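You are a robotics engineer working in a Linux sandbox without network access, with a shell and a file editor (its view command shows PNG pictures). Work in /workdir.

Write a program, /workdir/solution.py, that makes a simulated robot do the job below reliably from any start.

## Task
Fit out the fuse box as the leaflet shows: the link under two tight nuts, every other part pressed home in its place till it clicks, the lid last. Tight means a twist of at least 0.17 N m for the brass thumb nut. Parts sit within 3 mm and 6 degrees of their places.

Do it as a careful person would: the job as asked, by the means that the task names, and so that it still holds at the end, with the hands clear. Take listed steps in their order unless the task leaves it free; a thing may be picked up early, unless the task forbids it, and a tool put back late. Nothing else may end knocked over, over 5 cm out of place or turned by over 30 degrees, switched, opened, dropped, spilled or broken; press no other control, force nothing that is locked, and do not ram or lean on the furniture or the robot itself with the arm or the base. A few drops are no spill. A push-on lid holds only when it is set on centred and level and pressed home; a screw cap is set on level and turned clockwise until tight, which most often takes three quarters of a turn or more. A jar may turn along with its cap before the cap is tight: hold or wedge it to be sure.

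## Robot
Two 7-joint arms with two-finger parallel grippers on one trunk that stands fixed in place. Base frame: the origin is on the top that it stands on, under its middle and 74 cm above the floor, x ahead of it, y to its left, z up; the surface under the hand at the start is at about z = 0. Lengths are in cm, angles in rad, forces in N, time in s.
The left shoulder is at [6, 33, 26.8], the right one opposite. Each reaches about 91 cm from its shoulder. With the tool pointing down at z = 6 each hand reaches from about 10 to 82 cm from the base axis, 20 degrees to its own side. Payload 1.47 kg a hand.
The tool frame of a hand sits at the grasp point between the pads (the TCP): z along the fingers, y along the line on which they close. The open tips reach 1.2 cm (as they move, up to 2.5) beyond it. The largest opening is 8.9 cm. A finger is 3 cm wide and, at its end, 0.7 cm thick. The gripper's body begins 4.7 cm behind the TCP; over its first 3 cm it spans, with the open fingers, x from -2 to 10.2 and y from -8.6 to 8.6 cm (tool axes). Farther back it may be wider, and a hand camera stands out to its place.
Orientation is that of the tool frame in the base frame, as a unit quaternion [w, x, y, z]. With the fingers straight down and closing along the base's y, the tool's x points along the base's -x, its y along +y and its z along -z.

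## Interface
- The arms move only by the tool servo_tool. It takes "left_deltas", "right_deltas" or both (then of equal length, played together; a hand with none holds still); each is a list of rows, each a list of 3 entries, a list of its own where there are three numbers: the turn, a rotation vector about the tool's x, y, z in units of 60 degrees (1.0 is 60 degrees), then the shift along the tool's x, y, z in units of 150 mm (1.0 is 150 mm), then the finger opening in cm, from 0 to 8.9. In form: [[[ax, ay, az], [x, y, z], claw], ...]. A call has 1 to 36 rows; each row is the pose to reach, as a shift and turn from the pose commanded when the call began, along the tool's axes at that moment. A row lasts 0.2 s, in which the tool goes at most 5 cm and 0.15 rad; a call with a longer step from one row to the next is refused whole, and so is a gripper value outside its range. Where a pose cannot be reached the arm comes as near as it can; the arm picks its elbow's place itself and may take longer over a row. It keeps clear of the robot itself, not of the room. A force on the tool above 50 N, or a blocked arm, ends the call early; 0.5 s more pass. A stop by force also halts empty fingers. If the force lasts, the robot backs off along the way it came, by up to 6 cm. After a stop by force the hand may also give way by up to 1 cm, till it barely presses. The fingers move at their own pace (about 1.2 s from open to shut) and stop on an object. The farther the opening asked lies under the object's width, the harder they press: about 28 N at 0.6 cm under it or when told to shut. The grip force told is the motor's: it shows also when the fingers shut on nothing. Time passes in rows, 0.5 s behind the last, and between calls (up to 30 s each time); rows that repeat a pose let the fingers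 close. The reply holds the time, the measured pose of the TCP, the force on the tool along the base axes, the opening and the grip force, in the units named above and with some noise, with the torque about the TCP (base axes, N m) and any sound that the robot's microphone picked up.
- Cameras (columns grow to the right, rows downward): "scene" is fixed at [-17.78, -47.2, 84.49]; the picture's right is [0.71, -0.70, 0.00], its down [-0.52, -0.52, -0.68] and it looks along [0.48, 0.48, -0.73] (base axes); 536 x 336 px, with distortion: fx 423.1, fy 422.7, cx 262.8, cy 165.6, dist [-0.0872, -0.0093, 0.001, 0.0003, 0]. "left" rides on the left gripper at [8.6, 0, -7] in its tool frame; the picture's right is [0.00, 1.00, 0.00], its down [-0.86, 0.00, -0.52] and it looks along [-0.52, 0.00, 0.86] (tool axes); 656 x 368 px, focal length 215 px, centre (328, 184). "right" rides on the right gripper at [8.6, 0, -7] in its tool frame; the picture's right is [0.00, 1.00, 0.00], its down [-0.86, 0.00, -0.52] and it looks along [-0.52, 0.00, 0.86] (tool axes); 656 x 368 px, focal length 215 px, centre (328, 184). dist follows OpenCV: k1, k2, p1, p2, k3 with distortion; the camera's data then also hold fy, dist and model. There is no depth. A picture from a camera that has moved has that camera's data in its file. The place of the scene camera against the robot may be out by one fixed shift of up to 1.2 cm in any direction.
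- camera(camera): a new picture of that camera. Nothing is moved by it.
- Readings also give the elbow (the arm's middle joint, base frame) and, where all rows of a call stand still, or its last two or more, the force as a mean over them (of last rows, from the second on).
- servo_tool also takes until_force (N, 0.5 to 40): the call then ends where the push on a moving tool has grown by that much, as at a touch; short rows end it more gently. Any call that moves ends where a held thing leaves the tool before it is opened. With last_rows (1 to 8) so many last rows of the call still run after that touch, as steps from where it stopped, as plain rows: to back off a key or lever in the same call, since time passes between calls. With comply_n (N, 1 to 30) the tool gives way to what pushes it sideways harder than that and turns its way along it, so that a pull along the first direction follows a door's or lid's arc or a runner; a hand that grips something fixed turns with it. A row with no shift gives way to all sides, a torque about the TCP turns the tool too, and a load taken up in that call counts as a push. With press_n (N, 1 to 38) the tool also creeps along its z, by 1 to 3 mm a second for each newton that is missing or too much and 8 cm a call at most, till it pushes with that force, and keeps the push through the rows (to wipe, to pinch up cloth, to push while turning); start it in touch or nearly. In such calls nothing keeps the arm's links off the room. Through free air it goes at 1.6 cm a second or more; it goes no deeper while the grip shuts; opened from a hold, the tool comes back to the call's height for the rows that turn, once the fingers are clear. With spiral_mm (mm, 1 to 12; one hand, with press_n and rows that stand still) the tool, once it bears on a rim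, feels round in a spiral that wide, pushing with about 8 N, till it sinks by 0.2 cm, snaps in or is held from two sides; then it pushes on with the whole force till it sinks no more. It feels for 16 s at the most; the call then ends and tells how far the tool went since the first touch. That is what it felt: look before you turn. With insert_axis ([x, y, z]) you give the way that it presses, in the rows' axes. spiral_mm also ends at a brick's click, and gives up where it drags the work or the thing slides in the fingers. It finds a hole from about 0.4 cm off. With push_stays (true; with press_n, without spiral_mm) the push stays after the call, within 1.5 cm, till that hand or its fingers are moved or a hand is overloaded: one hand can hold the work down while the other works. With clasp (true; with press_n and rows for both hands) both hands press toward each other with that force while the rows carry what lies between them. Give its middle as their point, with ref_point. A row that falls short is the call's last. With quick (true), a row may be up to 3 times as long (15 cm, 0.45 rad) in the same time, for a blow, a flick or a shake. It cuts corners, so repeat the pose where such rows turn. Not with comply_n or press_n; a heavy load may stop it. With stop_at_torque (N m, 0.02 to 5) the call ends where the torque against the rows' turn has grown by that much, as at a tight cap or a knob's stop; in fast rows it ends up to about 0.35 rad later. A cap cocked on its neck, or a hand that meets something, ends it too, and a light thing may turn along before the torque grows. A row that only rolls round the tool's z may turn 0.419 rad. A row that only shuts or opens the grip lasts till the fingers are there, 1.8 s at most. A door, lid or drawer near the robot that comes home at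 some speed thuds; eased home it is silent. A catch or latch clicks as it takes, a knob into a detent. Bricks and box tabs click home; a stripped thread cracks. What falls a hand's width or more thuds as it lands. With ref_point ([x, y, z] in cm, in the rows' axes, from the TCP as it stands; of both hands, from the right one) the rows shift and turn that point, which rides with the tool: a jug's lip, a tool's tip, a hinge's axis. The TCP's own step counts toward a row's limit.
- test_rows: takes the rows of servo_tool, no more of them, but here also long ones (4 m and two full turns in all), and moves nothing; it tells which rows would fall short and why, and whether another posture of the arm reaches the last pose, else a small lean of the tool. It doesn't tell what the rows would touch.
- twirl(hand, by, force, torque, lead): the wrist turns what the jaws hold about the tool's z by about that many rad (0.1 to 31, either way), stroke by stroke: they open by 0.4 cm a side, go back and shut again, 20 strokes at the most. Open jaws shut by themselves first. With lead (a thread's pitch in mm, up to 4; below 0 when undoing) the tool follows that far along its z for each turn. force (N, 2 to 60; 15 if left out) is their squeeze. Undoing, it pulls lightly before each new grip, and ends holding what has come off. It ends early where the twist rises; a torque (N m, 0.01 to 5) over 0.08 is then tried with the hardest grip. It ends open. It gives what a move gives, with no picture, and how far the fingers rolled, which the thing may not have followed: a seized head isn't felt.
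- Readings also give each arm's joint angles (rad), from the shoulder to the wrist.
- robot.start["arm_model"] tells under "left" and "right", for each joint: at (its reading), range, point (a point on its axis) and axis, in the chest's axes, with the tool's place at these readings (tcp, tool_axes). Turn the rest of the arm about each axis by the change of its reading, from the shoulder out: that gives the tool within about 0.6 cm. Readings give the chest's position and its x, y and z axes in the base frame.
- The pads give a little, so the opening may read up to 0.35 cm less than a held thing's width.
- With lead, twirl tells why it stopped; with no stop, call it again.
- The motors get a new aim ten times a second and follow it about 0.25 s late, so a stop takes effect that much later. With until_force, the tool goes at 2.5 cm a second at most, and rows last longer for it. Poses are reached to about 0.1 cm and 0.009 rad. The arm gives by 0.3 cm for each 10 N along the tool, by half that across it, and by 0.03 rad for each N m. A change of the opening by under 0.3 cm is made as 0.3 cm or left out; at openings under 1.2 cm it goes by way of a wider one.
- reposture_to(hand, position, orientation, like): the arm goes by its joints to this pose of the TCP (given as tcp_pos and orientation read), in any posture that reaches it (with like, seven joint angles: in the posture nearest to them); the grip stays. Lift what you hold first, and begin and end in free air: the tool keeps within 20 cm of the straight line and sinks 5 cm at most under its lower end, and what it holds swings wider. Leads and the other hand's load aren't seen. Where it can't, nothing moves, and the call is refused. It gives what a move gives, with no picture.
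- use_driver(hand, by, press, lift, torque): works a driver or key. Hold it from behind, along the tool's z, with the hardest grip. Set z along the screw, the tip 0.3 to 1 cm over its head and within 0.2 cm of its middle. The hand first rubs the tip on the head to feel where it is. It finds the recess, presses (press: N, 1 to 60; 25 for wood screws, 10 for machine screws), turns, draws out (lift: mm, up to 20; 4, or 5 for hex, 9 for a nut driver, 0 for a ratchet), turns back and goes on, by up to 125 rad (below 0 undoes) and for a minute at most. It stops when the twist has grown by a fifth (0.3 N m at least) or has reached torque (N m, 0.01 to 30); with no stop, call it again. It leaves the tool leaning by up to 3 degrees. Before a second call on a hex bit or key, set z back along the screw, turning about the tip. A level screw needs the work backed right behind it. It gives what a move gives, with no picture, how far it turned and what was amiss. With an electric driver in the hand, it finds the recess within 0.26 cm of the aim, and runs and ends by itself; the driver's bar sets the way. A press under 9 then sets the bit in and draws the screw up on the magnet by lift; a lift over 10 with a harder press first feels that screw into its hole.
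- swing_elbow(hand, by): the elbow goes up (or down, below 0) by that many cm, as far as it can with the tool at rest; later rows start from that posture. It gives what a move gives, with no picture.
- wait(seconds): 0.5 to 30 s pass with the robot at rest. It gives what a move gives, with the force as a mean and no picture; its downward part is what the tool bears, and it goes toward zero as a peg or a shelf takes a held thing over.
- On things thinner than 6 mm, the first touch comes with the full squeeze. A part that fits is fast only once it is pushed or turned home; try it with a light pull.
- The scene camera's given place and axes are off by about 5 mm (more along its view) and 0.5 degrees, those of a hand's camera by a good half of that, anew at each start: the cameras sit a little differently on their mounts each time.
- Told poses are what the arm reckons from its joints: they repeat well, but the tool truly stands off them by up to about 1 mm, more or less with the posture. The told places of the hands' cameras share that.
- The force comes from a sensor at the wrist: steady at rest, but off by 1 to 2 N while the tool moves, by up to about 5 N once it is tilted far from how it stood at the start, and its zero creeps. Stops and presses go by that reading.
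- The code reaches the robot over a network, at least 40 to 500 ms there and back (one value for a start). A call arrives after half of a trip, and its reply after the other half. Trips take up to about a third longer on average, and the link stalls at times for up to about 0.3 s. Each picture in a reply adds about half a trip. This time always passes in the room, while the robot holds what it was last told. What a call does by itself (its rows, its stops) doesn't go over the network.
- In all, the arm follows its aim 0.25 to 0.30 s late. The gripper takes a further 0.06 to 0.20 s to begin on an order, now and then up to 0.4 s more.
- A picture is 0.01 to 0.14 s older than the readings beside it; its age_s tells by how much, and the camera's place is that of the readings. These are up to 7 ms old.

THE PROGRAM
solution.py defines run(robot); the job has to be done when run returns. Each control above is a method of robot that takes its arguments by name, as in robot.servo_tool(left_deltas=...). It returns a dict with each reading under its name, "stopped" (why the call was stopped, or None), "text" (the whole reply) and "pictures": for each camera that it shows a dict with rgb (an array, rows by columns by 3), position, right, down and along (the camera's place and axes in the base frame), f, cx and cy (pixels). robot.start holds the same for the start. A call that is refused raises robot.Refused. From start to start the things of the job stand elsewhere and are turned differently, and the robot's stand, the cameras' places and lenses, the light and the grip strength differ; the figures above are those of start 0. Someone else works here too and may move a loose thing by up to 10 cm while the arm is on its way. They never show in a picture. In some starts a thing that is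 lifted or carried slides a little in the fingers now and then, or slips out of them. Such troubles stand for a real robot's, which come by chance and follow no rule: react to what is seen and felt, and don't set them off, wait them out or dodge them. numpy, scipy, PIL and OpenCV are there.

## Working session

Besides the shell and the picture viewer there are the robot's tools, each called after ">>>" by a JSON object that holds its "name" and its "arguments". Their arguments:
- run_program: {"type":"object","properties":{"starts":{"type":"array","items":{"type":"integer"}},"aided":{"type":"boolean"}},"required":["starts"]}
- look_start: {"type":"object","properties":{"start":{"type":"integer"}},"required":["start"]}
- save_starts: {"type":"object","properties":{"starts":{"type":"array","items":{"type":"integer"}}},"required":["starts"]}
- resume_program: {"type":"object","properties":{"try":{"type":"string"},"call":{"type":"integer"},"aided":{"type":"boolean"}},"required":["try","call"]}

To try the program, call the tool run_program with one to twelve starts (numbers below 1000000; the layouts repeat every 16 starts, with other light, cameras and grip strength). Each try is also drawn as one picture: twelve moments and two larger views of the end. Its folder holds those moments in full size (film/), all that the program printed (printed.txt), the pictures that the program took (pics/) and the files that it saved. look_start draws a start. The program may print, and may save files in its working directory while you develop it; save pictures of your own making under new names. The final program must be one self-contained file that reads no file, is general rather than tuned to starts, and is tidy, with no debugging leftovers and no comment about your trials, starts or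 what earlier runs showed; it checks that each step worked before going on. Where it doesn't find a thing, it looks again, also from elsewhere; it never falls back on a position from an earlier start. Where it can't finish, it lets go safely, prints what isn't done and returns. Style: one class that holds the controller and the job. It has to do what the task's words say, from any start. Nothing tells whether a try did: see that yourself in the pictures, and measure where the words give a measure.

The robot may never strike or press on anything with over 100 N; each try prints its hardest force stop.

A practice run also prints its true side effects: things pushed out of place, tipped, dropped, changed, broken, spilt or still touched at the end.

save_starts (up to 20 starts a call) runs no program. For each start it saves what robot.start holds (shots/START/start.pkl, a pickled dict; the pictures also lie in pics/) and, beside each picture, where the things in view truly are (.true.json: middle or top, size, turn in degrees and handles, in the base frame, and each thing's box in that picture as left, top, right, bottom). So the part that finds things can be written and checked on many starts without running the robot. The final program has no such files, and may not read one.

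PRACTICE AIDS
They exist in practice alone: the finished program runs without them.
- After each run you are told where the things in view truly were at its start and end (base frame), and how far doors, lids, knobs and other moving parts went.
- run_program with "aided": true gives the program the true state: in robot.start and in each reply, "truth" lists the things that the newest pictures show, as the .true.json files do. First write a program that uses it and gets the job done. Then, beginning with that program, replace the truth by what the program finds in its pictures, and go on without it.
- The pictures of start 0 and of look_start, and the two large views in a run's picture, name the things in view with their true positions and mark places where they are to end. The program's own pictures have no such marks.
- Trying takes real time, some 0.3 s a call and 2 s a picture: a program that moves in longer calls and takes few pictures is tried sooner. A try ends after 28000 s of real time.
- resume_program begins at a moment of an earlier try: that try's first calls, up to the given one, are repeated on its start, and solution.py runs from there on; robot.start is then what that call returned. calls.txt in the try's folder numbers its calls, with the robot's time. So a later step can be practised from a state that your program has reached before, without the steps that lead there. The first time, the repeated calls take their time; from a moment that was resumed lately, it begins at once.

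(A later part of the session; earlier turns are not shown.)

```bash
cd /workdir && cat src/c_views.py src/d_fit.py
```

```text
# -------------------------------------------------------------------------------- pictures

def project(view, points):
    """Pixel columns and rows of points; points behind the camera fall far outside."""
    local = (np.asarray(points, float) - view.frame[:3, 3]) @ view.frame[:3, :3]
    depth = local[..., 2:]
    return np.where(depth > 0.5, local[..., :2] / np.maximum(depth, 0.5) * view.focal + view.centre, -999.0)


def on_level(view, pixels, height):
    """Where the rays of pixels meet a level plane."""
    flat = (np.asarray(pixels, float) - view.centre) / view.focal
    rays = np.concatenate([flat, np.ones_like(flat[..., :1])], -1) @ view.frame[:3, :3].T
    eye = view.frame[:3, 3]
    return eye + rays * ((height - eye[2]) / np.minimum(rays[..., 2:], -1e-3))


def lookup(image, pixels):
    """The image at a grid of pixels, interpolated; 0 outside."""
    return cv2.remap(image, pixels.astype(np.float32), None, cv2.INTER_LINEAR)


def paint(canvas, view, solids, value, grow=0):
    for solid in solids:
        local = place(inverse(view.frame), solid.corners)
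        if local[:, 2].max() < 1:
            continue
        front, back = local[local[:, 2] >= 1], local[local[:, 2] < 1]
        share = (front[:, None, 2:] - 1) / (front[:, None, 2:] - back[None, :, 2:])
        local = np.vstack([front, (front[:, None] + share * (back[None] - front[:, None])).reshape(-1, 3)])
        pixels = local[:, :2] / local[:, 2:] * view.focal + view.centre
        hull = cv2.convexHull(np.round(pixels * 4).astype(np.int32))
        cv2.fillConvexPoly(canvas, hull, value, shift=2)
        if grow:
            cv2.polylines(canvas, [hull], True, value, 2 * grow, shift=2)


def make_view(picture, hand, tool, opening):
    """A picture with its told place; the mask `open` leaves out the hand that carries the camera."""
    told = axes(picture["along"], picture["right"], picture["position"])
    view = SimpleNamespace(rgb=picture["rgb"], hand=hand, tool=tool, opening=opening, told=told, frame=told,
                           focal=picture["f"], centre=np.array([picture["cx"], picture["cy"]]) - 0.5, maps={})
    view.open = np.ones(view.rgb.shape[:2], np.float32)
    paint(view.open, view, moved(hand_solids(opening)[:-1], tool), 0.0, grow=9)
    return view


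def table_colour(views):
    """The colour of the bare, lit table as these pictures show it."""
    colours = []
    for view in views:
        rows, columns = np.nonzero(view.open[::6, ::6])
        spots = on_level(view, np.column_stack([columns, rows]) * 6, 0.0)
        near = (np.abs(spots[:, 0] - 30) < 20) & (np.abs(spots[:, 1]) < 45)
        colours.append(cv2.blur(view.rgb, (3, 3))[::6, ::6][rows[near], columns[near]])
    colours = np.vstack(colours).astype(float)
    brightness = colours.sum(1)
    low, high = np.percentile(brightness, (50, 85))
    return np.median(colours[(brightness >= low) & (brightness <= high)], axis=0).astype(np.float32)


def level_grid(frame, half_x, half_y, step):
    """Points on the x-y plane of a frame, with x along the rows."""
    xs, ys = (np.arange(-round(half / step), round(half / step) + 1) * step for half in (half_x, half_y))
    grid = np.stack(np.broadcast_arrays(xs[:, None], ys[None, :], 0.0), -1)
    return place(frame, grid)


def mosaic(views, grid, feature):
    """The mean over the views of a feature image, at the points of a grid."""
    total, count = 0.0, 1e-3
    for view in views:
        pixels = project(view, grid)
        total = total + lookup(feature(view) * view.open, pixels)
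        count = count + lookup(view.open, pixels)
    return (total / count).astype(np.float32)


def slot_distance(points, half_length):
    """How far points lie outside the gold frame of a slot at the origin."""
    return np.maximum(np.abs(points[..., 0]) - half_length, np.abs(points[..., 1]) - 0.2)


def correlate(image, pattern, noise):
    """Normalised correlation that stays low where the image is flatter than the noise."""
    pattern = (pattern - pattern.mean()).astype(np.float32)
    flat = np.full_like(pattern, 1 / pattern.size)
    mean, square = (cv2.matchTemplate(power, flat, cv2.TM_CCORR) for power in (image, image ** 2))
    spread = np.sqrt(np.maximum(square - mean ** 2, 0) + noise ** 2)
    return cv2.matchTemplate(image, pattern, cv2.TM_CCORR) / (spread * pattern.std() * pattern.size)


def locate_box(views):
    """The rough pose of the box, from its gold slots on a dark ground; None if it isn't seen."""
    def dark(view):
        return (cv2.blur(view.tone[..., 2], (7, 7)) < 0.5).astype(np.float32)

    def gold(view):
        return np.clip(view.tone[..., :2].mean(2) - view.tone[..., 2], 0, 0.25) * dark(view)

    step = 0.2
    grid = level_grid(shift(38, 0, FLOOR), 32, 60, step)
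    darkness, glint = (cv2.GaussianBlur(mosaic(views, grid, feature), (0, 0), 1.0) for feature in (dark, gold))
    best = (0.85, None)
    for yaw in np.arange(-30, 30.1, 1.5):
        local = level_grid(turn(Z, -yaw), 12, 15, step)
        bars = np.min([slot_distance(local - slot[:3], slot[3]) for slot in SLOTS], axis=0)
        plate = (np.abs(local[..., 0]) < 8.2) & (np.abs(local[..., 1]) < 11.4)
        match = (correlate(glint, cv2.GaussianBlur((bars < 0.1).astype(np.float32), (0, 0), 1.5), 0.005)
                 + correlate(darkness, plate.astype(float), 0.1))
        row, column = np.unravel_index(match.argmax(), match.shape)
        if match.max() > best[0]:
            x, y, _ = grid[row + plate.shape[0] // 2, column + plate.shape[1] // 2]
            best = (match.max(), shift(x, y) @ turn(Z, yaw))
    return best[1]


def measure_slots(view, box, reach):
    """The slots that the view shows clearly within reach of their expected places, and their pixels."""
    step = 0.04
    image = np.sqrt(view.rgb[..., :2].astype(np.float32).sum(2))
    matches = []
    for slot in SLOTS:
        pattern = np.exp(-(slot_distance(level_grid(np.eye(4), 1.6, 0.52, step), slot[3]) / 0.12) ** 2)
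        grid = level_grid(box @ shift(*slot[:3]), 1.6 + reach, 0.52 + reach, step)
        matches.append(correlate(lookup(image, project(view, grid)), pattern, 0.1))
    offsets = level_grid(np.eye(4), reach, reach, step)
    common = offsets.reshape(-1, 3)[cv2.GaussianBlur(np.sum(np.maximum(matches, 0), axis=0), (0, 0), 2).argmax()]
    near = np.abs(offsets - common).max(2) < 0.35
    found, pixels = [], []
    for slot, match in zip(SLOTS, matches):
        peak = np.max(match * near)
        if peak > 0.55:
            weights = np.maximum(match - 0.9 * peak, 0) * near
            offset = np.tensordot(weights, offsets, 2) / weights.sum()
            found.append(slot[:3])
            pixels.append(project(view, place(box, slot[:3] + offset)))
    return np.reshape(found, (-1, 3)), np.reshape(pixels, (-1, 2))


def solve_mounts(views, sightings, box):
    """The box's pose, and for each hand its camera's error and the bias of its told place."""
    spread = np.r_[np.tile([0.3, 0.3, 0.5, 0.007, 0.007, 0.007, 0.06, 0.06, 0.06], 2), 2, 2, 0.05, 0.1,
                   np.tile([0.025, 0.025, 0.02, 0.0007, 0.0007, 0.0007], len(views))]

    def unpack(scaled):
        values = scaled * spread
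        mounts = {hand: nudge(values[9 * i:9 * i + 6]) for i, hand in enumerate(HANDS)}
        biases = {hand: shift(*values[9 * i + 6:9 * i + 9]) for i, hand in enumerate(HANDS)}
        return box @ nudge([*values[18:21], 0, 0, values[21]]), mounts, biases, values[22:].reshape(-1, 6)

    def misses(scaled):
        frame, mounts, biases, wobbles = unpack(scaled)
        rows = [scaled]
        for view, (slots, pixels), wobble in zip(views, sightings, wobbles):
            view.frame = biases[view.hand] @ view.told @ mounts[view.hand] @ nudge(wobble)
            rows.append((project(view, place(frame, slots)) - pixels).ravel() / 0.4)
        return np.concatenate(rows)

    solution = least_squares(misses, np.zeros(len(spread)), loss="soft_l1", max_nfev=25).x
    miss = np.median(np.abs(misses(solution)[len(spread):])) * 0.4
    return (*unpack(solution)[:3], miss)


# ------------------------------------------------------------------ fitting models to pictures

LEVELS = 48
EDGE_WAYS = 6
EDGE_WEIGHT = 5.0
DOUBT = 0.05


def first(row):
    return row[0]


def colour_table():
    """For each material, how likely it is at each colour bin."""
    level = ((np.arange(LEVELS, dtype=np.float32) + 0.5) / LEVELS) ** 2 * 2.2
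    tones = np.stack(np.meshgrid(level, level, level, indexing="ij"), -1).reshape(-1, 1, 3)
    hue, saturation, value = cv2.cvtColor(tones, cv2.COLOR_RGB2HSV).reshape(-1, 3).T
    density = {}
    for name, (h, dh, s, ds, v, dv) in COLOURS.items():
        hue_spread = np.minimum(np.hypot(dh, 1.2 / (saturation * np.sqrt(value) + 1e-3)), 110)
        misses = (((hue - h + 180) % 360 - 180) / hue_spread) ** 2 + ((saturation - s) / ds) ** 2 + (np.log(value / v) / dv) ** 2
        density[name] = (1 + misses / 8) ** -5.5 / (hue_spread * ds * dv)
    total = sum(density.values()) + 0.004
    density["any"] = np.max(list(density.values()), axis=0) + 0.002
    return {name: (row / total).astype(np.float32) for name, row in density.items()}


LIKELIHOOD = colour_table()


def likely(view, material):
    """For each pixel, how likely it shows that material."""
    if "bins" not in view.maps:
        smooth = cv2.GaussianBlur(view.tone, (0, 0), 0.6)
        steps = np.minimum(np.sqrt(smooth / 2.2) * LEVELS, LEVELS - 1).astype(np.int32)
        view.maps["bins"] = steps @ np.array([LEVELS ** 2, LEVELS, 1], np.int32)
        view.maps["glare"] = np.float32(0.3) * (view.rgb.max(2) > 243)
    result = LIKELIHOOD[material][view.maps["bins"]]
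    return np.maximum(result, view.maps["glare"]) if material in ("gold", "copper") else result


def edge_maps(view):
    """How much of a sharp edge each pixel shows, for each direction across the edge."""
    if "edges" not in view.maps:
        image = cv2.GaussianBlur(np.sqrt(view.tone + 0.02), (0, 0), 0.7)
        across, down = (cv2.Sobel(image, cv2.CV_32F, dx, 1 - dx, scale=1 / 8) for dx in (1, 0))
        maps = []
        for angle in np.arange(EDGE_WAYS) * np.pi / EDGE_WAYS:
            slope = np.sqrt(((across * float(np.cos(angle)) + down * float(np.sin(angle))) ** 2).mean(2))
            strength = np.log1p(slope / 0.012)
            maps.append((strength - cv2.GaussianBlur(strength, (0, 0), 3.0)) * view.open * 0.4)
        view.maps["edges"] = maps
    return view.maps["edges"]


def explained(view, known):
    """For each pixel, how likely it shows the table or the known solids."""
    total, covered = np.zeros_like(view.open), np.zeros_like(view.open)
    for material in {solid.material for solid in known}:
        mask = np.zeros_like(view.open)
        paint(mask, view, [solid for solid in known if solid.material == material], 1.0, grow=2)
        total += mask * (likely(view, material) if material else 1.0)
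        covered = np.maximum(covered, mask)
    return np.minimum(total + (1 - cv2.erode(covered, np.ones((9, 9)))) * likely(view, "table"), 1)


def support(view, material, ground):
    """For each pixel, the log odds of the material against what is known to be there."""
    return np.log((likely(view, material) + DOUBT) / (ground + DOUBT)) * view.open


class Fitter:
    """Scores poses of one shape by the colours and edges that some views show around a spot."""

    def __init__(self, model, views, known, spot, grounds=None):
        self.model, self.views = model, views
        self.names = names = sorted({name for name in model.materials if name})
        self.layers = np.array([names.index(name) + EDGE_WAYS if name else -1 for name in model.materials])
        grounds = grounds or [explained(view, known) for view in views]
        self.stacks = [np.vstack(edge_maps(view) + [support(view, name, ground) for name in names])
                       for view, ground in zip(views, grounds)]
        reach = np.linalg.norm(model.size) / 2 + 1.5
        sight_lines = [np.linspace(spot, view.frame[:3, 3], 16) for view in views]
        self.screens = [[solid for solid in known if clearance(ray, [solid]).min() < reach] for ray in sight_lines]
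        self.rng = np.random.default_rng(0)

    def samples(self, frame):
        """For each view, the model's points that it sees, with their layers and weights."""
        model, result = self.model, []
        faces, edges = model.faces, model.edges
        for view, screens in zip(self.views, self.screens):
            eye = place(inverse(frame), view.frame[:3, 3])
            face_weights = faces[:, 6] * (unit(eye - faces[:, :3]) * faces[:, 3:6]).sum(1) * (self.layers >= 0)
            rays = unit(eye - edges[:, :3])
            facing = ((rays * edges[:, 6:9]).sum(1) > 0) * 1 + ((rays * edges[:, 9:12]).sum(1) > 0)
            across = np.cross(rays, edges[:, 3:6]) @ frame[:3, :3].T @ view.frame[:3, :3]
            edge_weights = (EDGE_WEIGHT * edges[:, 12] * np.linalg.norm(across, axis=1)
                            * ((facing == 1) + 0.6 * (facing == 2) * edges[:, 13]))
            ways = np.round(np.arctan2(across[:, 1], across[:, 0]) / np.pi * EDGE_WAYS).astype(int) % EDGE_WAYS
            weights = np.r_[face_weights, edge_weights]
            keep = weights > 1e-3
            points, layers, weights = np.vstack([faces[:, :3], edges[:, :3]])[keep], np.r_[self.layers, ways][keep], weights[keep]
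            world = place(frame, points)
            keep = ~hidden(points, eye, model.solids) & ~hidden(world, view.frame[:3, 3], screens)
            result.append((world[keep], layers[keep], weights[keep] * min(1.2, 17 / np.linalg.norm(eye))))
        return result

    def scores(self, samples, motions):
        """The score of the samples after each of a stack of rigid motions; those under the table count against it."""
        total = np.zeros(len(motions))
        for view, stack, (points, layers, weights) in zip(self.views, self.stacks, samples):
            if len(points):
                height = len(view.open)
                frames = (inverse(view.frame) @ motions).astype(np.float32)
                local = frames[:, :3, :3] @ points.T.astype(np.float32) + frames[:, :3, 3:]
                scale = np.float32(view.focal) / np.maximum(local[:, 2], 0.5)
                columns, rows = (local[:, i] * scale + np.float32(view.centre[i]) for i in (0, 1))
                columns[(rows < 0) | (rows > height - 1)] = -9
                rows += (layers * height).astype(np.float32)
                sunk = np.maximum(-0.1 - motions[:, 2, :3] @ points.T - motions[:, 2, 3:], 0)
                total += (cv2.remap(stack, columns, rows, cv2.INTER_LINEAR) - 4 * sunk) @ weights
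        return total

    def score(self, frame):
        return self.scores(self.samples(frame), np.eye(4)[None])[0]

    def merits(self, frame):
        """How well the views bear out a pose: the mean strength of its edges, and its share of right colours."""
        edges, length, agreed, area = 0.0, 0.0, 0.0, 0.0
        for view, stack, (points, layers, weights) in zip(self.views, self.stacks, self.samples(frame)):
            if len(points):
                pixels = project(view, points)[None]
                weights = weights * lookup(view.open, pixels)[0]
                on_edge = layers < EDGE_WAYS
                edges += (weights * on_edge) @ lookup(stack, pixels + np.outer(layers, (0, len(view.open))))[0]
                length += weights @ on_edge
                area += weights @ ~on_edge
                for i, name in enumerate(self.names):
                    fits = np.minimum(3 * likely(view, name) / likely(view, "any"), 1)
                    agreed += (weights * (layers == EDGE_WAYS + i)) @ lookup(fits, pixels)[0]
        return edges / max(length, 30), agreed / max(area, 2)

    def motions(self, frame, changes):
        """Shifts and turns about the model's middle, as a stack of poses."""
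        middle = place(frame, self.model.middle)
        result = np.tile(np.eye(4), (len(changes), 1, 1))
        result[:, :3, :3] = Rotation.from_rotvec(changes[:, 3:]).as_matrix()
        result[:, :3, 3] = middle - result[:, :3, :3] @ middle + changes[:, :3]
        return result

    def scan(self, frame, shifts):
        """The best of some shifts of a pose, with its score."""
        motions = self.motions(frame, np.column_stack([shifts, np.zeros_like(shifts)]))
        scores = self.scores(self.samples(frame), motions)
        return scores.max(), motions[scores.argmax()] @ frame

    def refine(self, frame, freedom, rounds=2):
        """Climb to the best pose nearby; the rows of freedom are the steps (shift and turn) to explore."""
        freedom = np.array(freedom, float)
        for _ in range(rounds):
            samples = self.samples(frame)
            mean, spread = np.zeros(len(freedom)), np.eye(len(freedom))
            for _ in range(6):
                tries = self.rng.multivariate_normal(mean, spread, 16 * len(freedom), method="cholesky")
                scores = self.scores(samples, self.motions(frame, tries @ freedom))
                best = tries[np.argsort(-scores)[:len(tries) // 6]]
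                spread = 0.7 * (best - mean).T @ (best - mean) / len(best) + 0.2 * spread
                mean = best.mean(0)
            frame = self.motions(frame, (mean @ freedom)[None])[0] @ frame
            freedom = freedom * 0.45
        return self.score(frame), frame

    def sweep(self, frame, reach, yaws, step=0.5):
        """The best pose of a thing that stands on the table, within reach (along x and y) of a guess."""
        shifts = level_grid(np.eye(4), *reach, step).reshape(-1, 3)
        turns = self.motions(frame, np.outer(np.radians(yaws), np.eye(6)[5]))
        found = sorted((self.scan(motion @ frame, shifts) for motion in turns), key=first, reverse=True)
        freedom = np.diag([step, step, 0, 0, 0, 2 * step / self.model.size.max()])[[0, 1, 5]]
        return max((self.refine(frame, freedom, 3) for _, frame in found[:3]), key=first)

    def search(self, spot, reach=0.9, keep=5):
        """The best pose about a spot among all the ways in which the thing may rest."""
        steps = np.arange(-reach, reach + 0.01, 0.3)
        shifts = np.array(list(itertools.product(steps, steps, (-0.5, 0, 0.5, 1.0))))
        found = [self.scan(shift(*spot) @ rest @ shift(*-self.model.middle), shifts) for rest in rests(self.model)]
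        found = [self.refine(frame, FREE, 2) for _, frame in sorted(found, key=first, reverse=True)[:keep]]
        return max((self.refine(frame, FREE, 3) for _, frame in sorted(found, key=first, reverse=True)[:2]), key=first)


def rests(model):
    """Turns of a thing that lies, stands, or stands on its head."""
    lying = [turn(Z, yaw) @ turn(Y, 90) @ turn(Z, 90 + roll) for roll in model.rolls for yaw in range(0, 360, 20)]
    return lying + [turn(Z, yaw) @ way for way in (DOWN, np.eye(4)) for yaw in range(0, 180, 20)]


FREE = np.diag([0.25, 0.25, 0.25, 0.14, 0.14, 0.14])
ON_TABLE = FREE[[0, 1, 5]]


class Thing:
    """A part at a pose, with how well the pictures bore that out."""

    def __init__(self, kind, frame, merit=1.0):
        self.kind, self.shape, self.pose, self.merit = kind, SHAPES[kind], frame, merit

    @property
    def middle(self):
        return place(self.pose, self.shape.middle)


class Held(Thing):
    """A part in a hand, posed in the tool's frame; use tells what the grip is good for: set, pass or move."""

    def __init__(self, kind, frame, width, use):
        super().__init__(kind, frame)
        self.width, self.use, self.setbacks = width, use, 0


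def sees(view, spot, solids):
    return lookup(view.open, project(view, spot)[None, None])[0, 0] > 0.5 and not hidden(spot[None], view.frame[:3, 3], solids)[0]


def nearest_views(views, spot, solids, count):
    """Indices of the views that show a spot best."""
    def cost(i):
        local = place(inverse(views[i].frame), spot)
        return np.linalg.norm(local) * (1 + np.abs(local[:2]).max() / max(local[2], 1) / 3)

    return sorted((i for i, view in enumerate(views) if sees(view, spot, solids)), key=cost)[:count]


def surface(grid, solids):
    """The grid, raised onto the low things that stand on the table."""
    flat = grid.reshape(-1, 3).copy()
    for solid in solids:
        top = solid.corners[:, 2].max()
        if top < 6.55:
            inside = clearance(flat * (1, 1, 0) + (0, 0, top - 0.02), [solid]) < 0
            flat[inside, 2] = np.maximum(flat[inside, 2], top)
    return flat.reshape(grid.shape)


def peaks(image, count):
    """Indices of the strongest blobs of about a part's size."""
    image = cv2.GaussianBlur(image, (0, 0), 2.0) - cv2.GaussianBlur(image, (0, 0), 8.0)
    rows, columns = np.nonzero((image >= cv2.dilate(image, np.ones((9, 9)))) & (image > 0.03))
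    return [(rows[i], columns[i]) for i in np.argsort(-image[rows, columns])[:count]]


def levelled(model, frame):
    """The nearest pose in which a thing rests flat on the table."""
    up = frame[2, :3]
    if model.round and abs(up[2]) < 0.7:
        face, depth = unit(up * (1, 1, 0)), model.size[0] / 2
    else:
        axis = np.abs(up).argmax()
        face, depth = np.eye(3)[axis] * np.sign(up[axis]), model.size[axis] / 2
    normal, middle = frame[:3, :3] @ face, place(frame, model.middle)
    righting = turn(unit(np.cross(normal, Z)), np.degrees(np.arccos(min(normal[2], 1))))
    return shift(middle[0], middle[1], depth) @ righting @ pose(frame[:3, :3]) @ shift(*-model.middle)


def settle(fitter, frame):
    """The pose made level if the thing seems to rest flat on the table, else as it is."""
    model = fitter.model
    level = levelled(model, frame)
    distance, angle = gap(level @ shift(*model.middle), frame @ shift(*model.middle))
    if distance > 0.3 or angle > 11:
        return frame
    freedom = [*ON_TABLE, *([np.r_[0, 0, 0, level[:3, 2] * 0.2]] if model.round else [])]
    score, level = fitter.refine(level, np.array(freedom) * 0.5)
    return level if score > 0.88 * fitter.score(frame) else frame


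def examine(kind, views, known, spot, grounds=None, reach=0.9, guesses=()):
    """The thing of that kind as the views show it about a spot."""
    fitter = Fitter(SHAPES[kind], views, known, spot, grounds)
    if kind == "lid":
        found = [fitter.sweep(shift(spot[0], spot[1], fitter.model.size[2]) @ DOWN, (2, 2), range(0, 180, 6))]
    else:
        found = [fitter.search(spot, reach)]
    found += [fitter.refine(guess, FREE * scale, 3) for guess in guesses for scale in (0.3, 0.7)]
    frame = settle(fitter, max(found, key=first)[1])
    return Thing(kind, frame, np.prod(fitter.merits(frame)))


def examine_rack(kind, rack, views, known):
    """The things of that kind that may stand in a rack's slots, by what the views show."""
    model, result = SHAPES[kind], []
    for x, y in rack.shape.places:
        frame = rack.pose @ shift(x, y, 1.05 - model.size[2])
        spot = place(frame, model.middle)
        chosen = [views[i] for i in nearest_views(views, spot, known, 4)]
        if len(chosen) > 1:
            fitter = Fitter(model, chosen, known, spot)
            _, frame = fitter.refine(frame, np.diag([0.2, 0.15, 0.1, 0, 0, 0.04])[[0, 1, 2, 5]])
            result.append(Thing(kind, frame, np.prod(fitter.merits(frame))))
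    return result


def solids_of(things):
    return [solid for thing in things for solid in moved(thing.shape.solids, thing.pose)]


def detect(views, known, racks, wanted, grid, mistakes):
    """The wanted things (a list of kinds) that the views show over a grid on the table."""
    found, wanted = [], list(wanted)
    ground_grid = surface(grid, known) + 0.9 * Z
    for attempt in range(4):
        solids = known + solids_of(found)
        grounds = [explained(view, solids) for view in views]
        candidates = []
        for kind in sorted(set(wanted) - set(() if attempt else PALE)):
            spots = grid + 6 * Z if kind == "lid" else ground_grid
            clues = {id(view): sum(np.maximum(support(view, mark, ground), 0) for mark in SHAPES[kind].marks)
                     for view, ground in zip(views, grounds)}
            for index in peaks(mosaic(views, spots, lambda view: clues[id(view)]), wanted.count(kind) + attempt + 1):
                chosen = nearest_views(views, spots[index], known, 4)
                if len(chosen) > 1:
                    candidates.append(examine(kind, [views[i] for i in chosen], solids, spots[index],
                                              [grounds[i] for i in chosen], 1.5 if kind in PALE else 0.9))
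            for rack in racks if attempt == 1 else ():
                candidates += examine_rack(kind, rack, views, solids) if kind.endswith(rack.shape.kinds) else []
        count = len(found)
        for thing in sorted(candidates, key=lambda thing: -thing.merit):
            if thing.kind in wanted and thing.merit > 0.1 and all(
                    np.linalg.norm(thing.middle - other.middle) > 1.6
                    for other in found + [other for other in mistakes if other.kind == thing.kind]):
                found.append(thing)
                wanted.remove(thing.kind)
        if not wanted or attempt and len(found) == count:
            break
    return found


def locate_fixture(model, guess, views, known, reach):
    """The pose of a rack or the leaflet, which stand near their usual places."""
    points = place(guess, model.edges[:, :3])
    shown = [lookup(view.open, project(view, points)[None])[0] @ (1 / np.linalg.norm(points - view.frame[:3, 3], axis=1))
             for view in views]
    fitter = Fitter(model, [views[i] for i in np.argsort(shown)[-5:]], known, place(guess, model.middle))
    return fitter.sweep(guess, reach, range(-15, 16, 3), 0.7)[1]
```

```bash
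cd /workdir && cat src/d_grasp.py src/e_motion.py
```

```text
# -------------------------------------------------------------------------------- grasping

PAD = 1.5
NUT = 2.24
SWING = 32.0
TIGHT = 0.2
MOVING = 6.0


def hold_width(model):
    return np.ptp(model.solids[0].corners @ model.grip)


def top_grip(model, spin=0.0, pitch=0.0):
    """The tool's pose in a part's frame when it holds the part by its top to set it in."""
    along = np.cross(model.grip, Z)
    corner = -np.sign(pitch) * np.array([min(PAD, np.ptp(model.solids[0].corners @ along) / 2), PAD])
    return (turn(Z, spin) @ axes(Z, along) @ shift(corner[0], 0, model.depth) @ turn(Y, pitch)
            @ shift(-corner[1], 0, -tip_reach(hold_width(model))))


def spins(model):
    """The turns about its own axis with which a part may be held, the best first."""
    return sorted(range(0, 360, 15 if model.round else 180), key=lambda spin: abs((spin + 90) % 180 - 90))


def hand_room(tool, openings, solids):
    """The room that a hand leaves to the table and the solids."""
    spheres = carried(tool, np.vstack([hand_spheres(round(opening, 1)) for opening in openings]))
    return min(room_left(spheres, solids), (spheres[:, 2] - spheres[:, 3]).min())


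def taking_spins(model, giver, width):
    """The top grips with which a second hand may take a part that the first holds so (in the part's frame)."""
    if giver[2, 0] < 0.5:
        return []
    solids = moved(hand_solids(width + 1.2), giver)
    result = []
    for spin in spins(model):
        taker = top_grip(model, spin)
        if 0.15 < abs(taker[:3, 1] @ giver[:3, 1]) < 0.98:
            continue
        spheres = carried(taker, hand_spheres(round(hold_width(model) + 1.2, 1)))
        fingertips = spheres[:, 3] == 0
        if (room_left(spheres[fingertips], moved(finger_solids(width), giver)) > 0.1
                and room_left(spheres[~fingertips], solids) > 0.5 and taker[:3, 0] @ giver[:3, 2] > -0.5):
            result.append(spin)
    return result


def closing_axes(thing):
    """Lines (in the part's frame) along which the jaws may close on it, each with a cost."""
    up = thing.pose[2, :3]
    if thing.kind == "link":
        lines = [(Y, 0.0), (Z, 2.0)]
    elif not thing.shape.round:
        lines = [(X, 0.0), (Y, 0.0), (Z, 2.0)]
    elif abs(up[2]) < 0.7:
        lines = [(unit(np.cross(up, Z)), 0.0), (Z, 2.0)]
    else:
        lines = [(turn(Z, angle)[:3, 0], 0.0) for angle in range(0, 180, 30)]
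    return [(jaw, cost) for jaw, cost in lines if abs(jaw @ up) < 0.6]


def side_grips(thing):
    """Tool poses in the part's frame that pinch its body, each with the width held and a cost."""
    model, up = thing.shape, thing.pose[2, :3]
    for jaw, cost in closing_axes(thing):
        body, second = (solid.corners for solid in model.solids[:2])
        body = second if np.ptp(second @ jaw) > np.ptp(body @ jaw) + 0.3 else body
        low, high = body.min(0), body.max(0)
        size = np.array([0.8, 0.8, high[2] - low[2]]) if model.round else high - low
        cloud = (low + high) / 2 + size * np.array(list(itertools.product(np.linspace(-0.45, 0.45, 8), repeat=3)))
        ends = (body if abs(jaw @ model.grip) > 0.9 and thing.kind == "link" else model.corners) @ jaw
        width, area = np.ptp(ends), size.prod() / np.abs(jaw @ np.diag(size)).max()
        centre = (low + high) / 2
        centre = centre + jaw * ((ends.max() + ends.min()) / 2 - centre @ jaw)
        down = unit(jaw * (jaw @ up) - up)
        for sign, pitch, offset in itertools.product((1, -1), (0, 12, -12, 24, -24, 36, -36), np.arange(-2, 2.1, 0.25)):
            base = axes(down, np.cross(sign * jaw, down), centre) @ turn(Y, pitch) @ shift(offset, 0, 0)
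            local = place(inverse(base), cloud)
            depths = local[np.abs(local[:, 0]) < PAD, 2]
            if len(depths):
                yield base, depths, area / len(cloud), width, cost + abs(pitch) / 20


def grasps(thing, solids):
    """All the ways to take a thing, cheapest first."""
    model, result = thing.shape, []
    span = np.linalg.norm(model.size) / 2
    close = [solid for solid in solids if clearance(thing.middle[None], [solid])[0] < span + 9]

    def consider(grip, width, cost, use, slacks):
        tool = thing.pose @ grip
        for slack in slacks:
            if width + slack <= WIDE and hand_room(tool, (width, width + slack), close) > 0.09:
                spare = hand_room(tool @ shift(z=-0.4), (width, width + slack), close)
                cost += 6 * max(0.0, 0.45 - spare) + 1.5 * max(0.0, 1.2 - slack)
                result.append(SimpleNamespace(tool=tool, grip=grip, width=width, opening=width + slack, use=use, cost=cost))
                return True
        return False

    if thing.pose[2, 2] < -0.8:
        pitches = (0, 12, -12, 24, -24) if thing.kind in ("link", "lid") else (0,)
        for spin, pitch in itertools.product(spins(model), pitches):
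            cost = abs(pitch) / 10 + (thing.kind == "flasher") * abs(np.sin(np.radians(spin)))
            consider(top_grip(model, spin, pitch), hold_width(model), cost, "set",
                     (2.4 if thing.kind == "lid" else 1.2, 0.6))
    if thing.kind != "lid":
        for base, depths, piece, width, cost in side_grips(thing):
            tips = place(thing.pose @ base, [(x, y, 0) for x in (-PAD, PAD) for y in (-width / 2 - 1.3, width / 2 + 1.3)])
            deepest = min(depths.max() + 0.5, (tips[:, 2].min() - 0.12) / -(thing.pose @ base)[2, 2])
            for depth in deepest - np.array([0, 0.15, 0.3, 0.5, 0.8, 1.2]):
                area, grip = piece * (depths < depth).sum(), base @ shift(z=depth - tip_reach(width))
                if area < 0.42:
                    break
                if hand_room(thing.pose @ grip, (width,), close) > 0.09:
                    use = "pass" if thing.kind not in STANDING and taking_spins(model, grip, width) else "move"
                    share = (depths < depth).sum() / 512
                    consider(grip, width, cost + 2 * (1 - share) + 3 * max(0.0, 0.8 - area) + MOVING * (use == "move"), use, (1.2, 0.6))
                    break
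    return sorted(result, key=lambda grasp: grasp.cost)


def nearest_hand(spot):
    """The hand on a spot's side, unless the spot is too near to that arm's base."""
    hand = "left" if spot[1] > 0 else "right"
    return hand if np.hypot(spot[0] - 6, abs(spot[1]) - 33) > 17 else OTHER[hand]


# --------------------------------------------------------------------------------- the job

class Setback(Exception):
    """A step didn't work out; the job looks again and tries anew."""


class Refusal(Setback):
    """The robot didn't take a call; nothing has moved."""


class NoWay(Setback):
    """An arm can't get to a pose from where it is."""


def parking(hand):
    return upright((24, 66 * SIDE[hand], 30), 180 + 40 * SIDE[hand])


class FuseBoxJob:
    """Drives both arms through the leaflet's steps."""

    def __init__(self, robot):
        self.robot = robot
        self.readings = robot.start
        chest = np.array(robot.start["chest position"], float)
        self.chains = {hand: arm_chain(robot.start["arm_model"][hand], chest) for hand in HANDS}
        self.claw = {hand: self.opening(hand) for hand in HANDS}
        self.aim = dict.fromkeys(HANDS)
        self.mount = {hand: np.eye(4) for hand in HANDS}
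        self.bias = {hand: np.eye(4) for hand in HANDS}
        self.white = dict.fromkeys(HANDS)
        self.held = dict.fromkeys(HANDS)
        self.box = None
        self.fixtures = []
        self.markings = []
        self.racks = []
        self.loose = []
        self.seated = []
        self.threaded = {}
        self.mistakes = []
        self.failed_grasps = []
        self.last_seen = None
        self.clicked = False
        self.setbacks = 0
        self.todo = [step for group in LEAFLET_STEPS for step in group]

    # ---- readings

    def tool(self, hand):
        w, x, y, z = self.readings[hand + "_orientation"]
        return self.bias[hand] @ pose(Rotation.from_quat([x, y, z, w]).as_matrix(), self.readings[hand + "_tcp_pos"])

    def opening(self, hand):
        return round(float(np.clip(self.readings[hand + "_gripper_width"], 0.0, WIDE)), 2)

    def angles(self, hand):
        return np.array(self.readings[hand + "_joint angles"])

    def force(self, hand):
        return np.array(self.readings[hand + "_wrist_force"])

    def call(self, control, **arguments):
        """Use a control, note what was heard, and make sure that nothing held has been lost."""
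        try:
            self.readings = getattr(self.robot, control)(**arguments)
        except self.robot.Refused as refusal:
            raise Refusal(f"{control} was refused: {refusal}") from refusal
        heard = str(self.readings.get("heard"))
        self.clicked = (self.clicked or "snap" in heard or "click" in heard) and "pop" not in heard
        for hand, held in self.held.items():
            if held and self.opening(hand) < held.width - 0.45:
                self.held[hand], self.aim[hand] = None, None
                self.last_seen = self.tool(hand)[:3, 3]
                raise Setback(f"the {held.kind} has left the {hand} hand")

    def picture(self, hand):
        picture = self.robot.camera(camera=hand)["pictures"][hand]
        view = make_view(picture, hand, inverse(self.bias[hand]) @ self.tool(hand), self.opening(hand))
        view.frame = self.bias[hand] @ view.told @ self.mount[hand]
        if self.white[hand] is None:
            self.white[hand] = table_colour([view])
        view.tone = view.rgb / self.white[hand]
        return view

    # ---- moving

    def commanded(self, hand):
        """The pose from which the next rows count."""
        tool, aim = self.tool(hand), self.aim[hand]
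        give = 0.25 + 0.06 * np.linalg.norm(self.force(hand))
        return aim if aim is not None and gap(tool, aim)[0] < give else tool

    def follow(self, hand, path, claws=None, **options):
        """Move through a list of poses and openings; tells whether the move ran to its end."""
        back, claws = inverse(self.commanded(hand)), claws or [self.claw[hand]] * len(path)
        rows = [[(rotation_vector(back @ frame) / np.radians(60)).tolist(), (place(back, frame[:3, 3]) / 15).tolist(),
                 float(claw)] for frame, claw in zip(path, claws)]
        self.claw[hand] = claws[-1]
        self.call("servo_tool", **{hand + "_deltas": rows}, **options)
        whole = not self.readings["stopped"]
        self.aim[hand] = path[-1] if whole else None
        return whole

    def glide(self, hand, target, step=3.0, **options):
        """Move in a straight line; tells whether the move ran to its end."""
        return self.follow(hand, line(self.commanded(hand), target, step), **options)

    def move(self, hand, target, step=3.0, **options):
        """Move in a straight line that has to be free."""
        if not self.glide(hand, target, step, **options) or gap(self.tool(hand), target)[0] > 0.35:
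            raise Setback(f"the {hand} hand didn't get to its place: {self.readings['stopped']}")

    def stand(self, hand, count, **options):
        self.call("servo_tool", **{hand + "_deltas": [[[0, 0, 0], [0, 0, 0], float(self.claw[hand])]] * count},
                  **options)

    def grip(self, hand, claw):
        self.claw[hand] = claw
        self.stand(hand, 2)

    def obstacles(self, *without):
        things = [thing for thing in self.loose + self.seated if thing not in without]
        return self.fixtures + [solid for thing in things for solid in moved([thing.shape.hull], thing.pose)]

    def scenery(self, *without):
        """All that pictures are known to show."""
        things = [thing for thing in self.loose + self.seated if thing not in without]
        return self.fixtures + self.markings + ROBOT_SOLIDS + solids_of(things)

    def hand_model(self, hand):
        return moved(hand_solids(self.opening(hand)), self.tool(hand))

    def load_spheres(self, hand):
        """Spheres over a hand and what it holds, in the tool's frame."""
        spheres = hand_spheres(round(self.opening(hand), 1))
        held = self.held[hand]
        if held is not None:
            points = place(held.pose, edge_samples(held.shape.hull, 2.0)[:, :3].tolist() + held.shape.hull.corners.tolist())
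            spheres = np.vstack([spheres, np.column_stack([points, np.zeros(len(points))])])
        return spheres

    def bulk(self, hand, angles=None):
        """Spheres over a whole arm, as it stands or in another posture."""
        angles = self.angles(hand) if angles is None else angles
        upper, fore = arm_spheres(self.chains[hand], angles)
        tool = forward(self.chains[hand], angles)[0]
        return np.vstack([upper + (0, 0, 0, 3.3), fore, carried(tool, body_spheres(self.opening(hand)))])

    def posture(self, hand, target):
        return posture(self.chains[hand], SIDE[hand], target)

    def arm_room(self, hand, angles, spheres, solids, bulk):
        """The room that a posture leaves to the things and the table, and to the robot itself."""
        upper, fore = arm_spheres(self.chains[hand], angles)
        outer = np.vstack([carried(forward(self.chains[hand], angles)[0], spheres), fore])
        return (min(room_left(outer, solids), (outer[:, 2] - outer[:, 3]).min()),
                min(room_left(outer, ROBOT_SOLIDS), sphere_gap(np.vstack([outer[outer[:, 3] > 0], upper]), bulk) - 2))

    def reach(self, hand, target, margin=1.0, bulk=None):
        """A posture in which the hand stands at the target with room to spare, or None."""
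        angles = self.posture(hand, target)
        if angles is None:
            return None
        bulk = self.bulk(OTHER[hand]) if bulk is None else bulk
        things, own = self.arm_room(hand, angles, self.load_spheres(hand), self.obstacles(), bulk)
        return angles if things > margin and own > 0.3 else None

    def sweep_is_free(self, hand, start, end):
        """Whether turning the joints evenly from one posture to another keeps clear of everything."""
        spheres, solids, bulk = self.load_spheres(hand), self.obstacles(), self.bulk(OTHER[hand])
        shares = np.linspace(0, 1, 4 + int(np.abs(end - start).max() / 0.2))
        rooms = np.array([self.arm_room(hand, start + share * (end - start), spheres, solids, bulk)
                          for share in shares])
        return rooms[:, 0].min() > 3.0 and rooms[:, 1].min() > min(1.0, rooms[0, 1] - 0.3, rooms[-1, 1] - 0.3)

    def swing(self, hand, target, angles):
        told = inverse(self.bias[hand]) @ target
        x, y, z, w = Rotation.from_matrix(told[:3, :3]).as_quat()
        self.call("reposture_to", hand=hand, position=told[:3, 3].tolist(),
                  orientation=[float(w), float(x), float(y), float(z)], like=angles.tolist())
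        if self.readings["stopped"] or gap(self.tool(hand), target)[0] > 0.6:
            self.aim[hand] = None
            raise Setback(f"the {hand} arm stopped on its way: {self.readings['stopped']}")
        self.aim[hand] = target

    def stations(self, hand, end):
        """Poses at, behind or over a pose, from which the arm may swing, with their postures."""
        result = []
        for back, up in ((0, 0), (3, 0), (7, 0), (0, 5), (12, 0), (0, 12)):
            station = shift(z=up) @ end @ shift(z=-back)
            angles = self.reach(hand, station, 3.6)
            if angles is not None:
                result.append((station, angles))
        return result

    def route(self, hand, target, refused):
        """A clear way to a pose as its name and its stations, or None; ways that were refused are left out."""
        here, now, chain = self.tool(hand), self.angles(hand), self.chains[hand]
        lifts = [station for station, _ in self.stations(hand, here) if station[2, 3] > here[2, 3] + 1]
        starts = [(here, now)] + [(lift, converge(chain, lift, now, chain.low, chain.high)[0])
                                  for lift in lifts or [shift(z=8) @ here]]
        ends = self.stations(hand, target)
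        hub = upright((32, 24 * SIDE[hand], 28), 135 * SIDE[hand])
        hubs = [(hub, self.posture(hand, hub))]
        ways = itertools.product(range(2), range(len(starts)), range(len(ends)))
        for detour, i, j in sorted(ways, key=lambda way: (way[0], sum(way))):
            stops = [starts[i], *hubs[:detour], ends[j]]
            if (detour, j) not in refused and all(
                    self.sweep_is_free(hand, one[1], two[1]) for one, two in zip(stops, stops[1:])):
                return (detour, j), stops
        return None

    def line_is_free(self, hand, target):
        """Whether the arm can go straight to a pose without coming nearer to things than at its ends."""
        here, angles, chain = self.tool(hand), self.angles(hand), self.chains[hand]
        spheres, solids, bulk = self.load_spheres(hand), self.obstacles(), self.bulk(OTHER[hand])
        rooms = []
        for frame in [here] + line(here, target, 2.0):
            angles, error = converge(chain, frame, angles, chain.low, chain.high)
            rooms.append(self.arm_room(hand, angles, spheres, solids, bulk) if error < 4e-3 else (-9, -9))
        return (np.min(rooms, axis=0) > np.clip(np.minimum(rooms[0], rooms[-1]) - 0.3, 0, (2.0, 0.3))).all()

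    def travel(self, hand, target):
        """Go to a pose in free air by a way that is clear."""
        refused = []
        while not within(self.tool(hand), target, 3.0, 25.0):
            route = self.route(hand, target, refused) if len(refused) < 3 else None
            if route is None:
                if not self.line_is_free(hand, target):
                    raise NoWay(f"there is no clear way for the {hand} arm")
                break
            name, stops = route
            if not within(self.tool(hand), stops[0][0], 0.5, 5.0):
                self.move(hand, stops[0][0])
            try:
                for station, angles in stops[1:]:
                    self.swing(hand, station, angles)
                break
            except Refusal:
                refused.append(name)
        if not within(self.commanded(hand), target, 0.03, 0.3):
            self.move(hand, target)

    def is_parked(self, hand):
        return gap(self.tool(hand), parking(hand))[0] < 1

    def park(self, hand):
        """Take an arm out of the way; if the other arm bars its way, that one goes first."""
        if not self.is_parked(hand):
            try:
                self.travel(hand, parking(hand))
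            except NoWay:
                self.travel(OTHER[hand], parking(OTHER[hand]))
                self.travel(hand, parking(hand))

    def parked_bulk(self, hand):
        return self.bulk(hand, self.posture(hand, parking(hand)))
```

```bash
cd /workdir && cat src/f_look.py
```

```text
    # ---- looking

    def view_from(self, hand, target, most_strain=3.0):
        """A picture from that tool pose, or None if the hand can't get there."""
        angles = self.reach(hand, target)
        if angles is None or strain(angles) > most_strain:
            return None
        try:
            self.travel(hand, target)
        except Setback:
            return None
        return self.picture(hand)

    def view_of(self, hand, spot, distance, yaws, slants=(25, 40)):
        """A picture of a spot from the first of these sides that the hand can see it from, or None."""
        screens = self.fixtures + ROBOT_SOLIDS + self.hand_model(OTHER[hand])
        screens = [solid for solid in screens if clearance(spot[None], [solid])[0] > 0]
        for most_strain, farther, slant, yaw in itertools.product((0.8, 3.0), (0, 7), slants, yaws):
            target = looking_at(spot, distance + farther, yaw, slant)
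            if not hidden(spot[None], (target @ CAMERA)[:3, 3], screens)[0]:
                view = self.view_from(hand, target, most_strain)
                if view is not None:
                    return view
        return None

    def find_box(self):
        views = []
        for x, y, slant in ((34, 20, 18), (32, 34, 10), (30, 14, 30)):
            for hand in HANDS:
                view = self.view_from(hand, looking_at((x, y * SIDE[hand], 0), 38, 0, slant))
                views += [view] if view else []
            self.box = locate_box(views) if views else None
            if self.box is not None:
                return views
        raise Setback("the fuse box isn't to be seen")

    def find_fixtures(self, views):
        """Place the box, the wall, the racks and the leaflet among the things to keep clear of."""
        self.fixtures, self.markings = moved(BOX_SOLIDS + [WALL], self.box), moved(BOX_MARKINGS, self.box)
        self.racks = []
        for model, usual in RACKS:
            frame = locate_fixture(model, self.box @ usual, views, self.scenery(), (7, 8))
            self.racks.append(SimpleNamespace(shape=model, pose=frame))
            solids = moved(model.solids, frame)
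            self.fixtures += solids[:1]
            self.markings += solids[1:]
        model, usual = LEAFLET
        self.fixtures += moved([LEAFLET_STAND], locate_fixture(model, self.box @ usual, views, self.scenery(), (5, 15)))

    def calibrate(self):
        """Look at the box from all sides to learn its place and how each camera sits on its hand."""
        views = []
        for hand in HANDS:
            self.park(OTHER[hand])
            for yaw, slant, distance in ((0, 20, 27), (0, 25, 18), (90, 25, 18), (180, 25, 18), (270, 20, 19),
                                         (180, 8, 22)):
                view = self.view_from(hand, self.box @ looking_at((0, 0, FLOOR), distance, yaw * SIDE[hand], slant))
                views += [view] if view else []
        for reach in (1.12, 0.48):
            sightings = [measure_slots(view, self.box, reach) for view in views]
            counts = [sum(len(slots) for view, (slots, _) in zip(views, sightings) if view.hand == hand) for hand in HANDS]
            if min(counts) < 30:
                raise Setback("too few of the box's slots are seen to calibrate the cameras")
            self.box, self.mount, self.bias, miss = solve_mounts(views, sightings, self.box)
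        self.aim = dict.fromkeys(HANDS)
        if miss > 0.5:
            raise Setback("the pictures of the box don't agree")
        return views

    def overview(self, spots, distance=30, yaws=(0, 180, 90, 270)):
        """Pictures from above some spots on the table."""
        views = []
        for hand in sorted(HANDS, key=self.is_parked):
            mine = [spot for spot in spots if nearest_hand(spot) == hand]
            if mine:
                self.park(OTHER[hand])
            views += [self.view_of(hand, np.array([x, y, 1.0]), distance, yaws[::1 if x > 20 else -1], (15, 30))
                      for x, y in mine]
        return [view for view in views if view]

    def table_spots(self, offset=0.0):
        x, y = self.box[:2, 3]
        return [(spot_x, y + side + offset) for side in (-38, -13, 13, 38) for spot_x in (x + 14, x - 6, 12)]

    def missing(self):
        """The kinds still to be fitted whose places aren't known."""
        kinds = [step.kind for step in self.todo if step not in self.threaded]
        for thing in self.loose + [held for held in self.held.values() if held]:
            if thing.kind in kinds:
                kinds.remove(thing.kind)
        return kinds

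    def spot_things(self, views):
        x, y = self.box[:2, 3]
        grid = level_grid(shift((x + 33) / 2, y), (x + 39) / 2, 55, 0.4)
        self.loose += detect(views, self.scenery(), self.racks, self.missing(), grid, self.mistakes + self.seated)

    def survey(self):
        """Get to know the bench: the box, the cameras, the fixtures and the loose things."""
        views = self.find_box()
        self.find_fixtures(views)
        views = self.calibrate()[::2] + self.overview(self.table_spots())
        self.find_fixtures(views)
        self.spot_things(views)
        self.note("survey", self.box[:3, 3], "missing", self.missing())
        return True

    def search(self, kind, attempt):
        """Look for what is missing: first about where it was last, then all over and from other sides."""
        spot, self.last_seen = self.last_seen, None
        if spot is not None and self.missing():
            x, y = spot[:2]
            self.spot_things(self.overview([(x + dx, y + dy) for dx, dy in ((0, -7), (-5, 7), (5, 7))], 27))
        if not any(thing.kind == kind for thing in self.loose):
            yaws = (0, 180, 90, 270) if attempt % 2 else (90, 270, 0, 180)
            self.spot_things(self.overview(self.table_spots(6 * (attempt % 3 - 1)), 26, yaws))
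        if not any(thing.kind == kind for thing in self.loose):
            raise Setback(f"no {kind} is to be seen")

    def review(self, target, views):
        """Fit a thing and its neighbours anew to close views; gives the thing as it is now."""
        for thing in [other for other in self.loose if other is not target and other.kind != "lid"
                      and np.linalg.norm(other.middle - target.middle) < 7]:
            if all(sees(view, thing.middle + 0.5 * Z, self.scenery(thing)) for view in views):
                fresh = examine(thing.kind, views, self.scenery(thing), thing.middle, reach=0.6, guesses=[thing.pose])
                if fresh.merit > 0.13:
                    self.loose[self.loose.index(thing)] = fresh
        self.loose.remove(target)
        kinds = [kind for kind in PALE if any(step.kind == kind for step in self.todo)] if target.kind in PALE else [target.kind]
        fresh = max((examine(kind, views, self.scenery(), target.middle, guesses=[target.pose] * (kind == target.kind))
                     for kind in kinds), key=lambda thing: thing.merit)
        latest = np.prod(Fitter(fresh.shape, views[-1:], self.scenery(), fresh.middle).merits(fresh.pose))
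        self.note("review", target.kind, fresh.kind, fresh.merit, latest, fresh.middle, fresh.pose[2, :3])
        if fresh.merit < 0.12 or latest < 0.08:
            self.last_seen = target.middle
            self.mistakes += [target] if target.kind in PALE else []
            raise Setback(f"the {target.kind} isn't where it was seen")
        if fresh.kind != target.kind:
            self.loose = [thing for thing in self.loose if thing.kind != fresh.kind] + [fresh]
            raise Setback(f"what looked like the {target.kind} is the {fresh.kind}")
        self.loose.append(fresh)
        return fresh

    def side_view(self, hand):
        """A picture by the other hand of what a hand holds, taken across the sight of its own camera, or None."""
        tool, model = self.tool(hand), self.held[hand].shape
        spot = place(tool @ self.held[hand].pose, (0, 0, model.size[2] - 0.4)) - min(2.5, model.size[0] / 2) * tool[:3, 0]
        yaws = sorted(heading(tool) + np.array([90, -90, 125, -125, 160, -160, 60, -60]),
                      key=lambda yaw: -np.cos(np.radians(yaw - 70 * SIDE[hand])))
        return self.view_of(OTHER[hand], spot, 18 + model.size.max() / 2, yaws, (60, 68, 50))

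    def measure_held(self, hand, side_view):
        """Learn from a hand's own camera and a side view how its part sits between the pads."""
        held, tool = self.held[hand], self.tool(hand)
        views = [self.picture(hand)] + ([side_view] if side_view else [])
        for view in views:
            view.open[:] = 1
        frame = tool @ held.pose
        known = self.scenery() + [solid for each in HANDS for solid in self.hand_model(each)[:8]]
        fitter = Fitter(held.shape, views, known, place(frame, held.shape.middle))
        along, across, down = tool[:3, :3].T
        may_roll = held.shape.round and held.use == "pass"
        shifts = [np.r_[way, 0, 0, 0] for way in (0.2 * along, 0.04 * across, 0.2 * down)]
        turns = [np.r_[0, 0, 0, way] for way in [0.07 * across] + [0.12 * frame[:3, 2]] * may_roll]
        freedom = np.array(shifts + turns)
        found = max((fitter.refine(frame, freedom * scale, 3) for scale in (0.5, 1, 2, 2)), key=first)[1]
        if held.use == "pass":
            rolls = range(-84, 85, 12) if may_roll else held.shape.rolls
            found = max((fitter.refine(found @ turn(Z, roll), freedom * 0.4) for roll in rolls), key=first)[1]
        change = inverse(tool @ shift(*held.middle)) @ found @ inverse(held.pose) @ shift(*held.middle)
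        self.note("held", held.kind, fitter.score(found), fitter.score(frame), fitter.merits(found), change[:3, 3], np.degrees(rotation_vector(change)), self.robot.near(shift(*place(found, held.shape.middle)), tool, place(found, held.shape.middle)))
        self.dump("held", hand, held, views, known, tool)
        if np.prod(fitter.merits(found)) > 0.1:
            held.pose = inverse(tool) @ found
```

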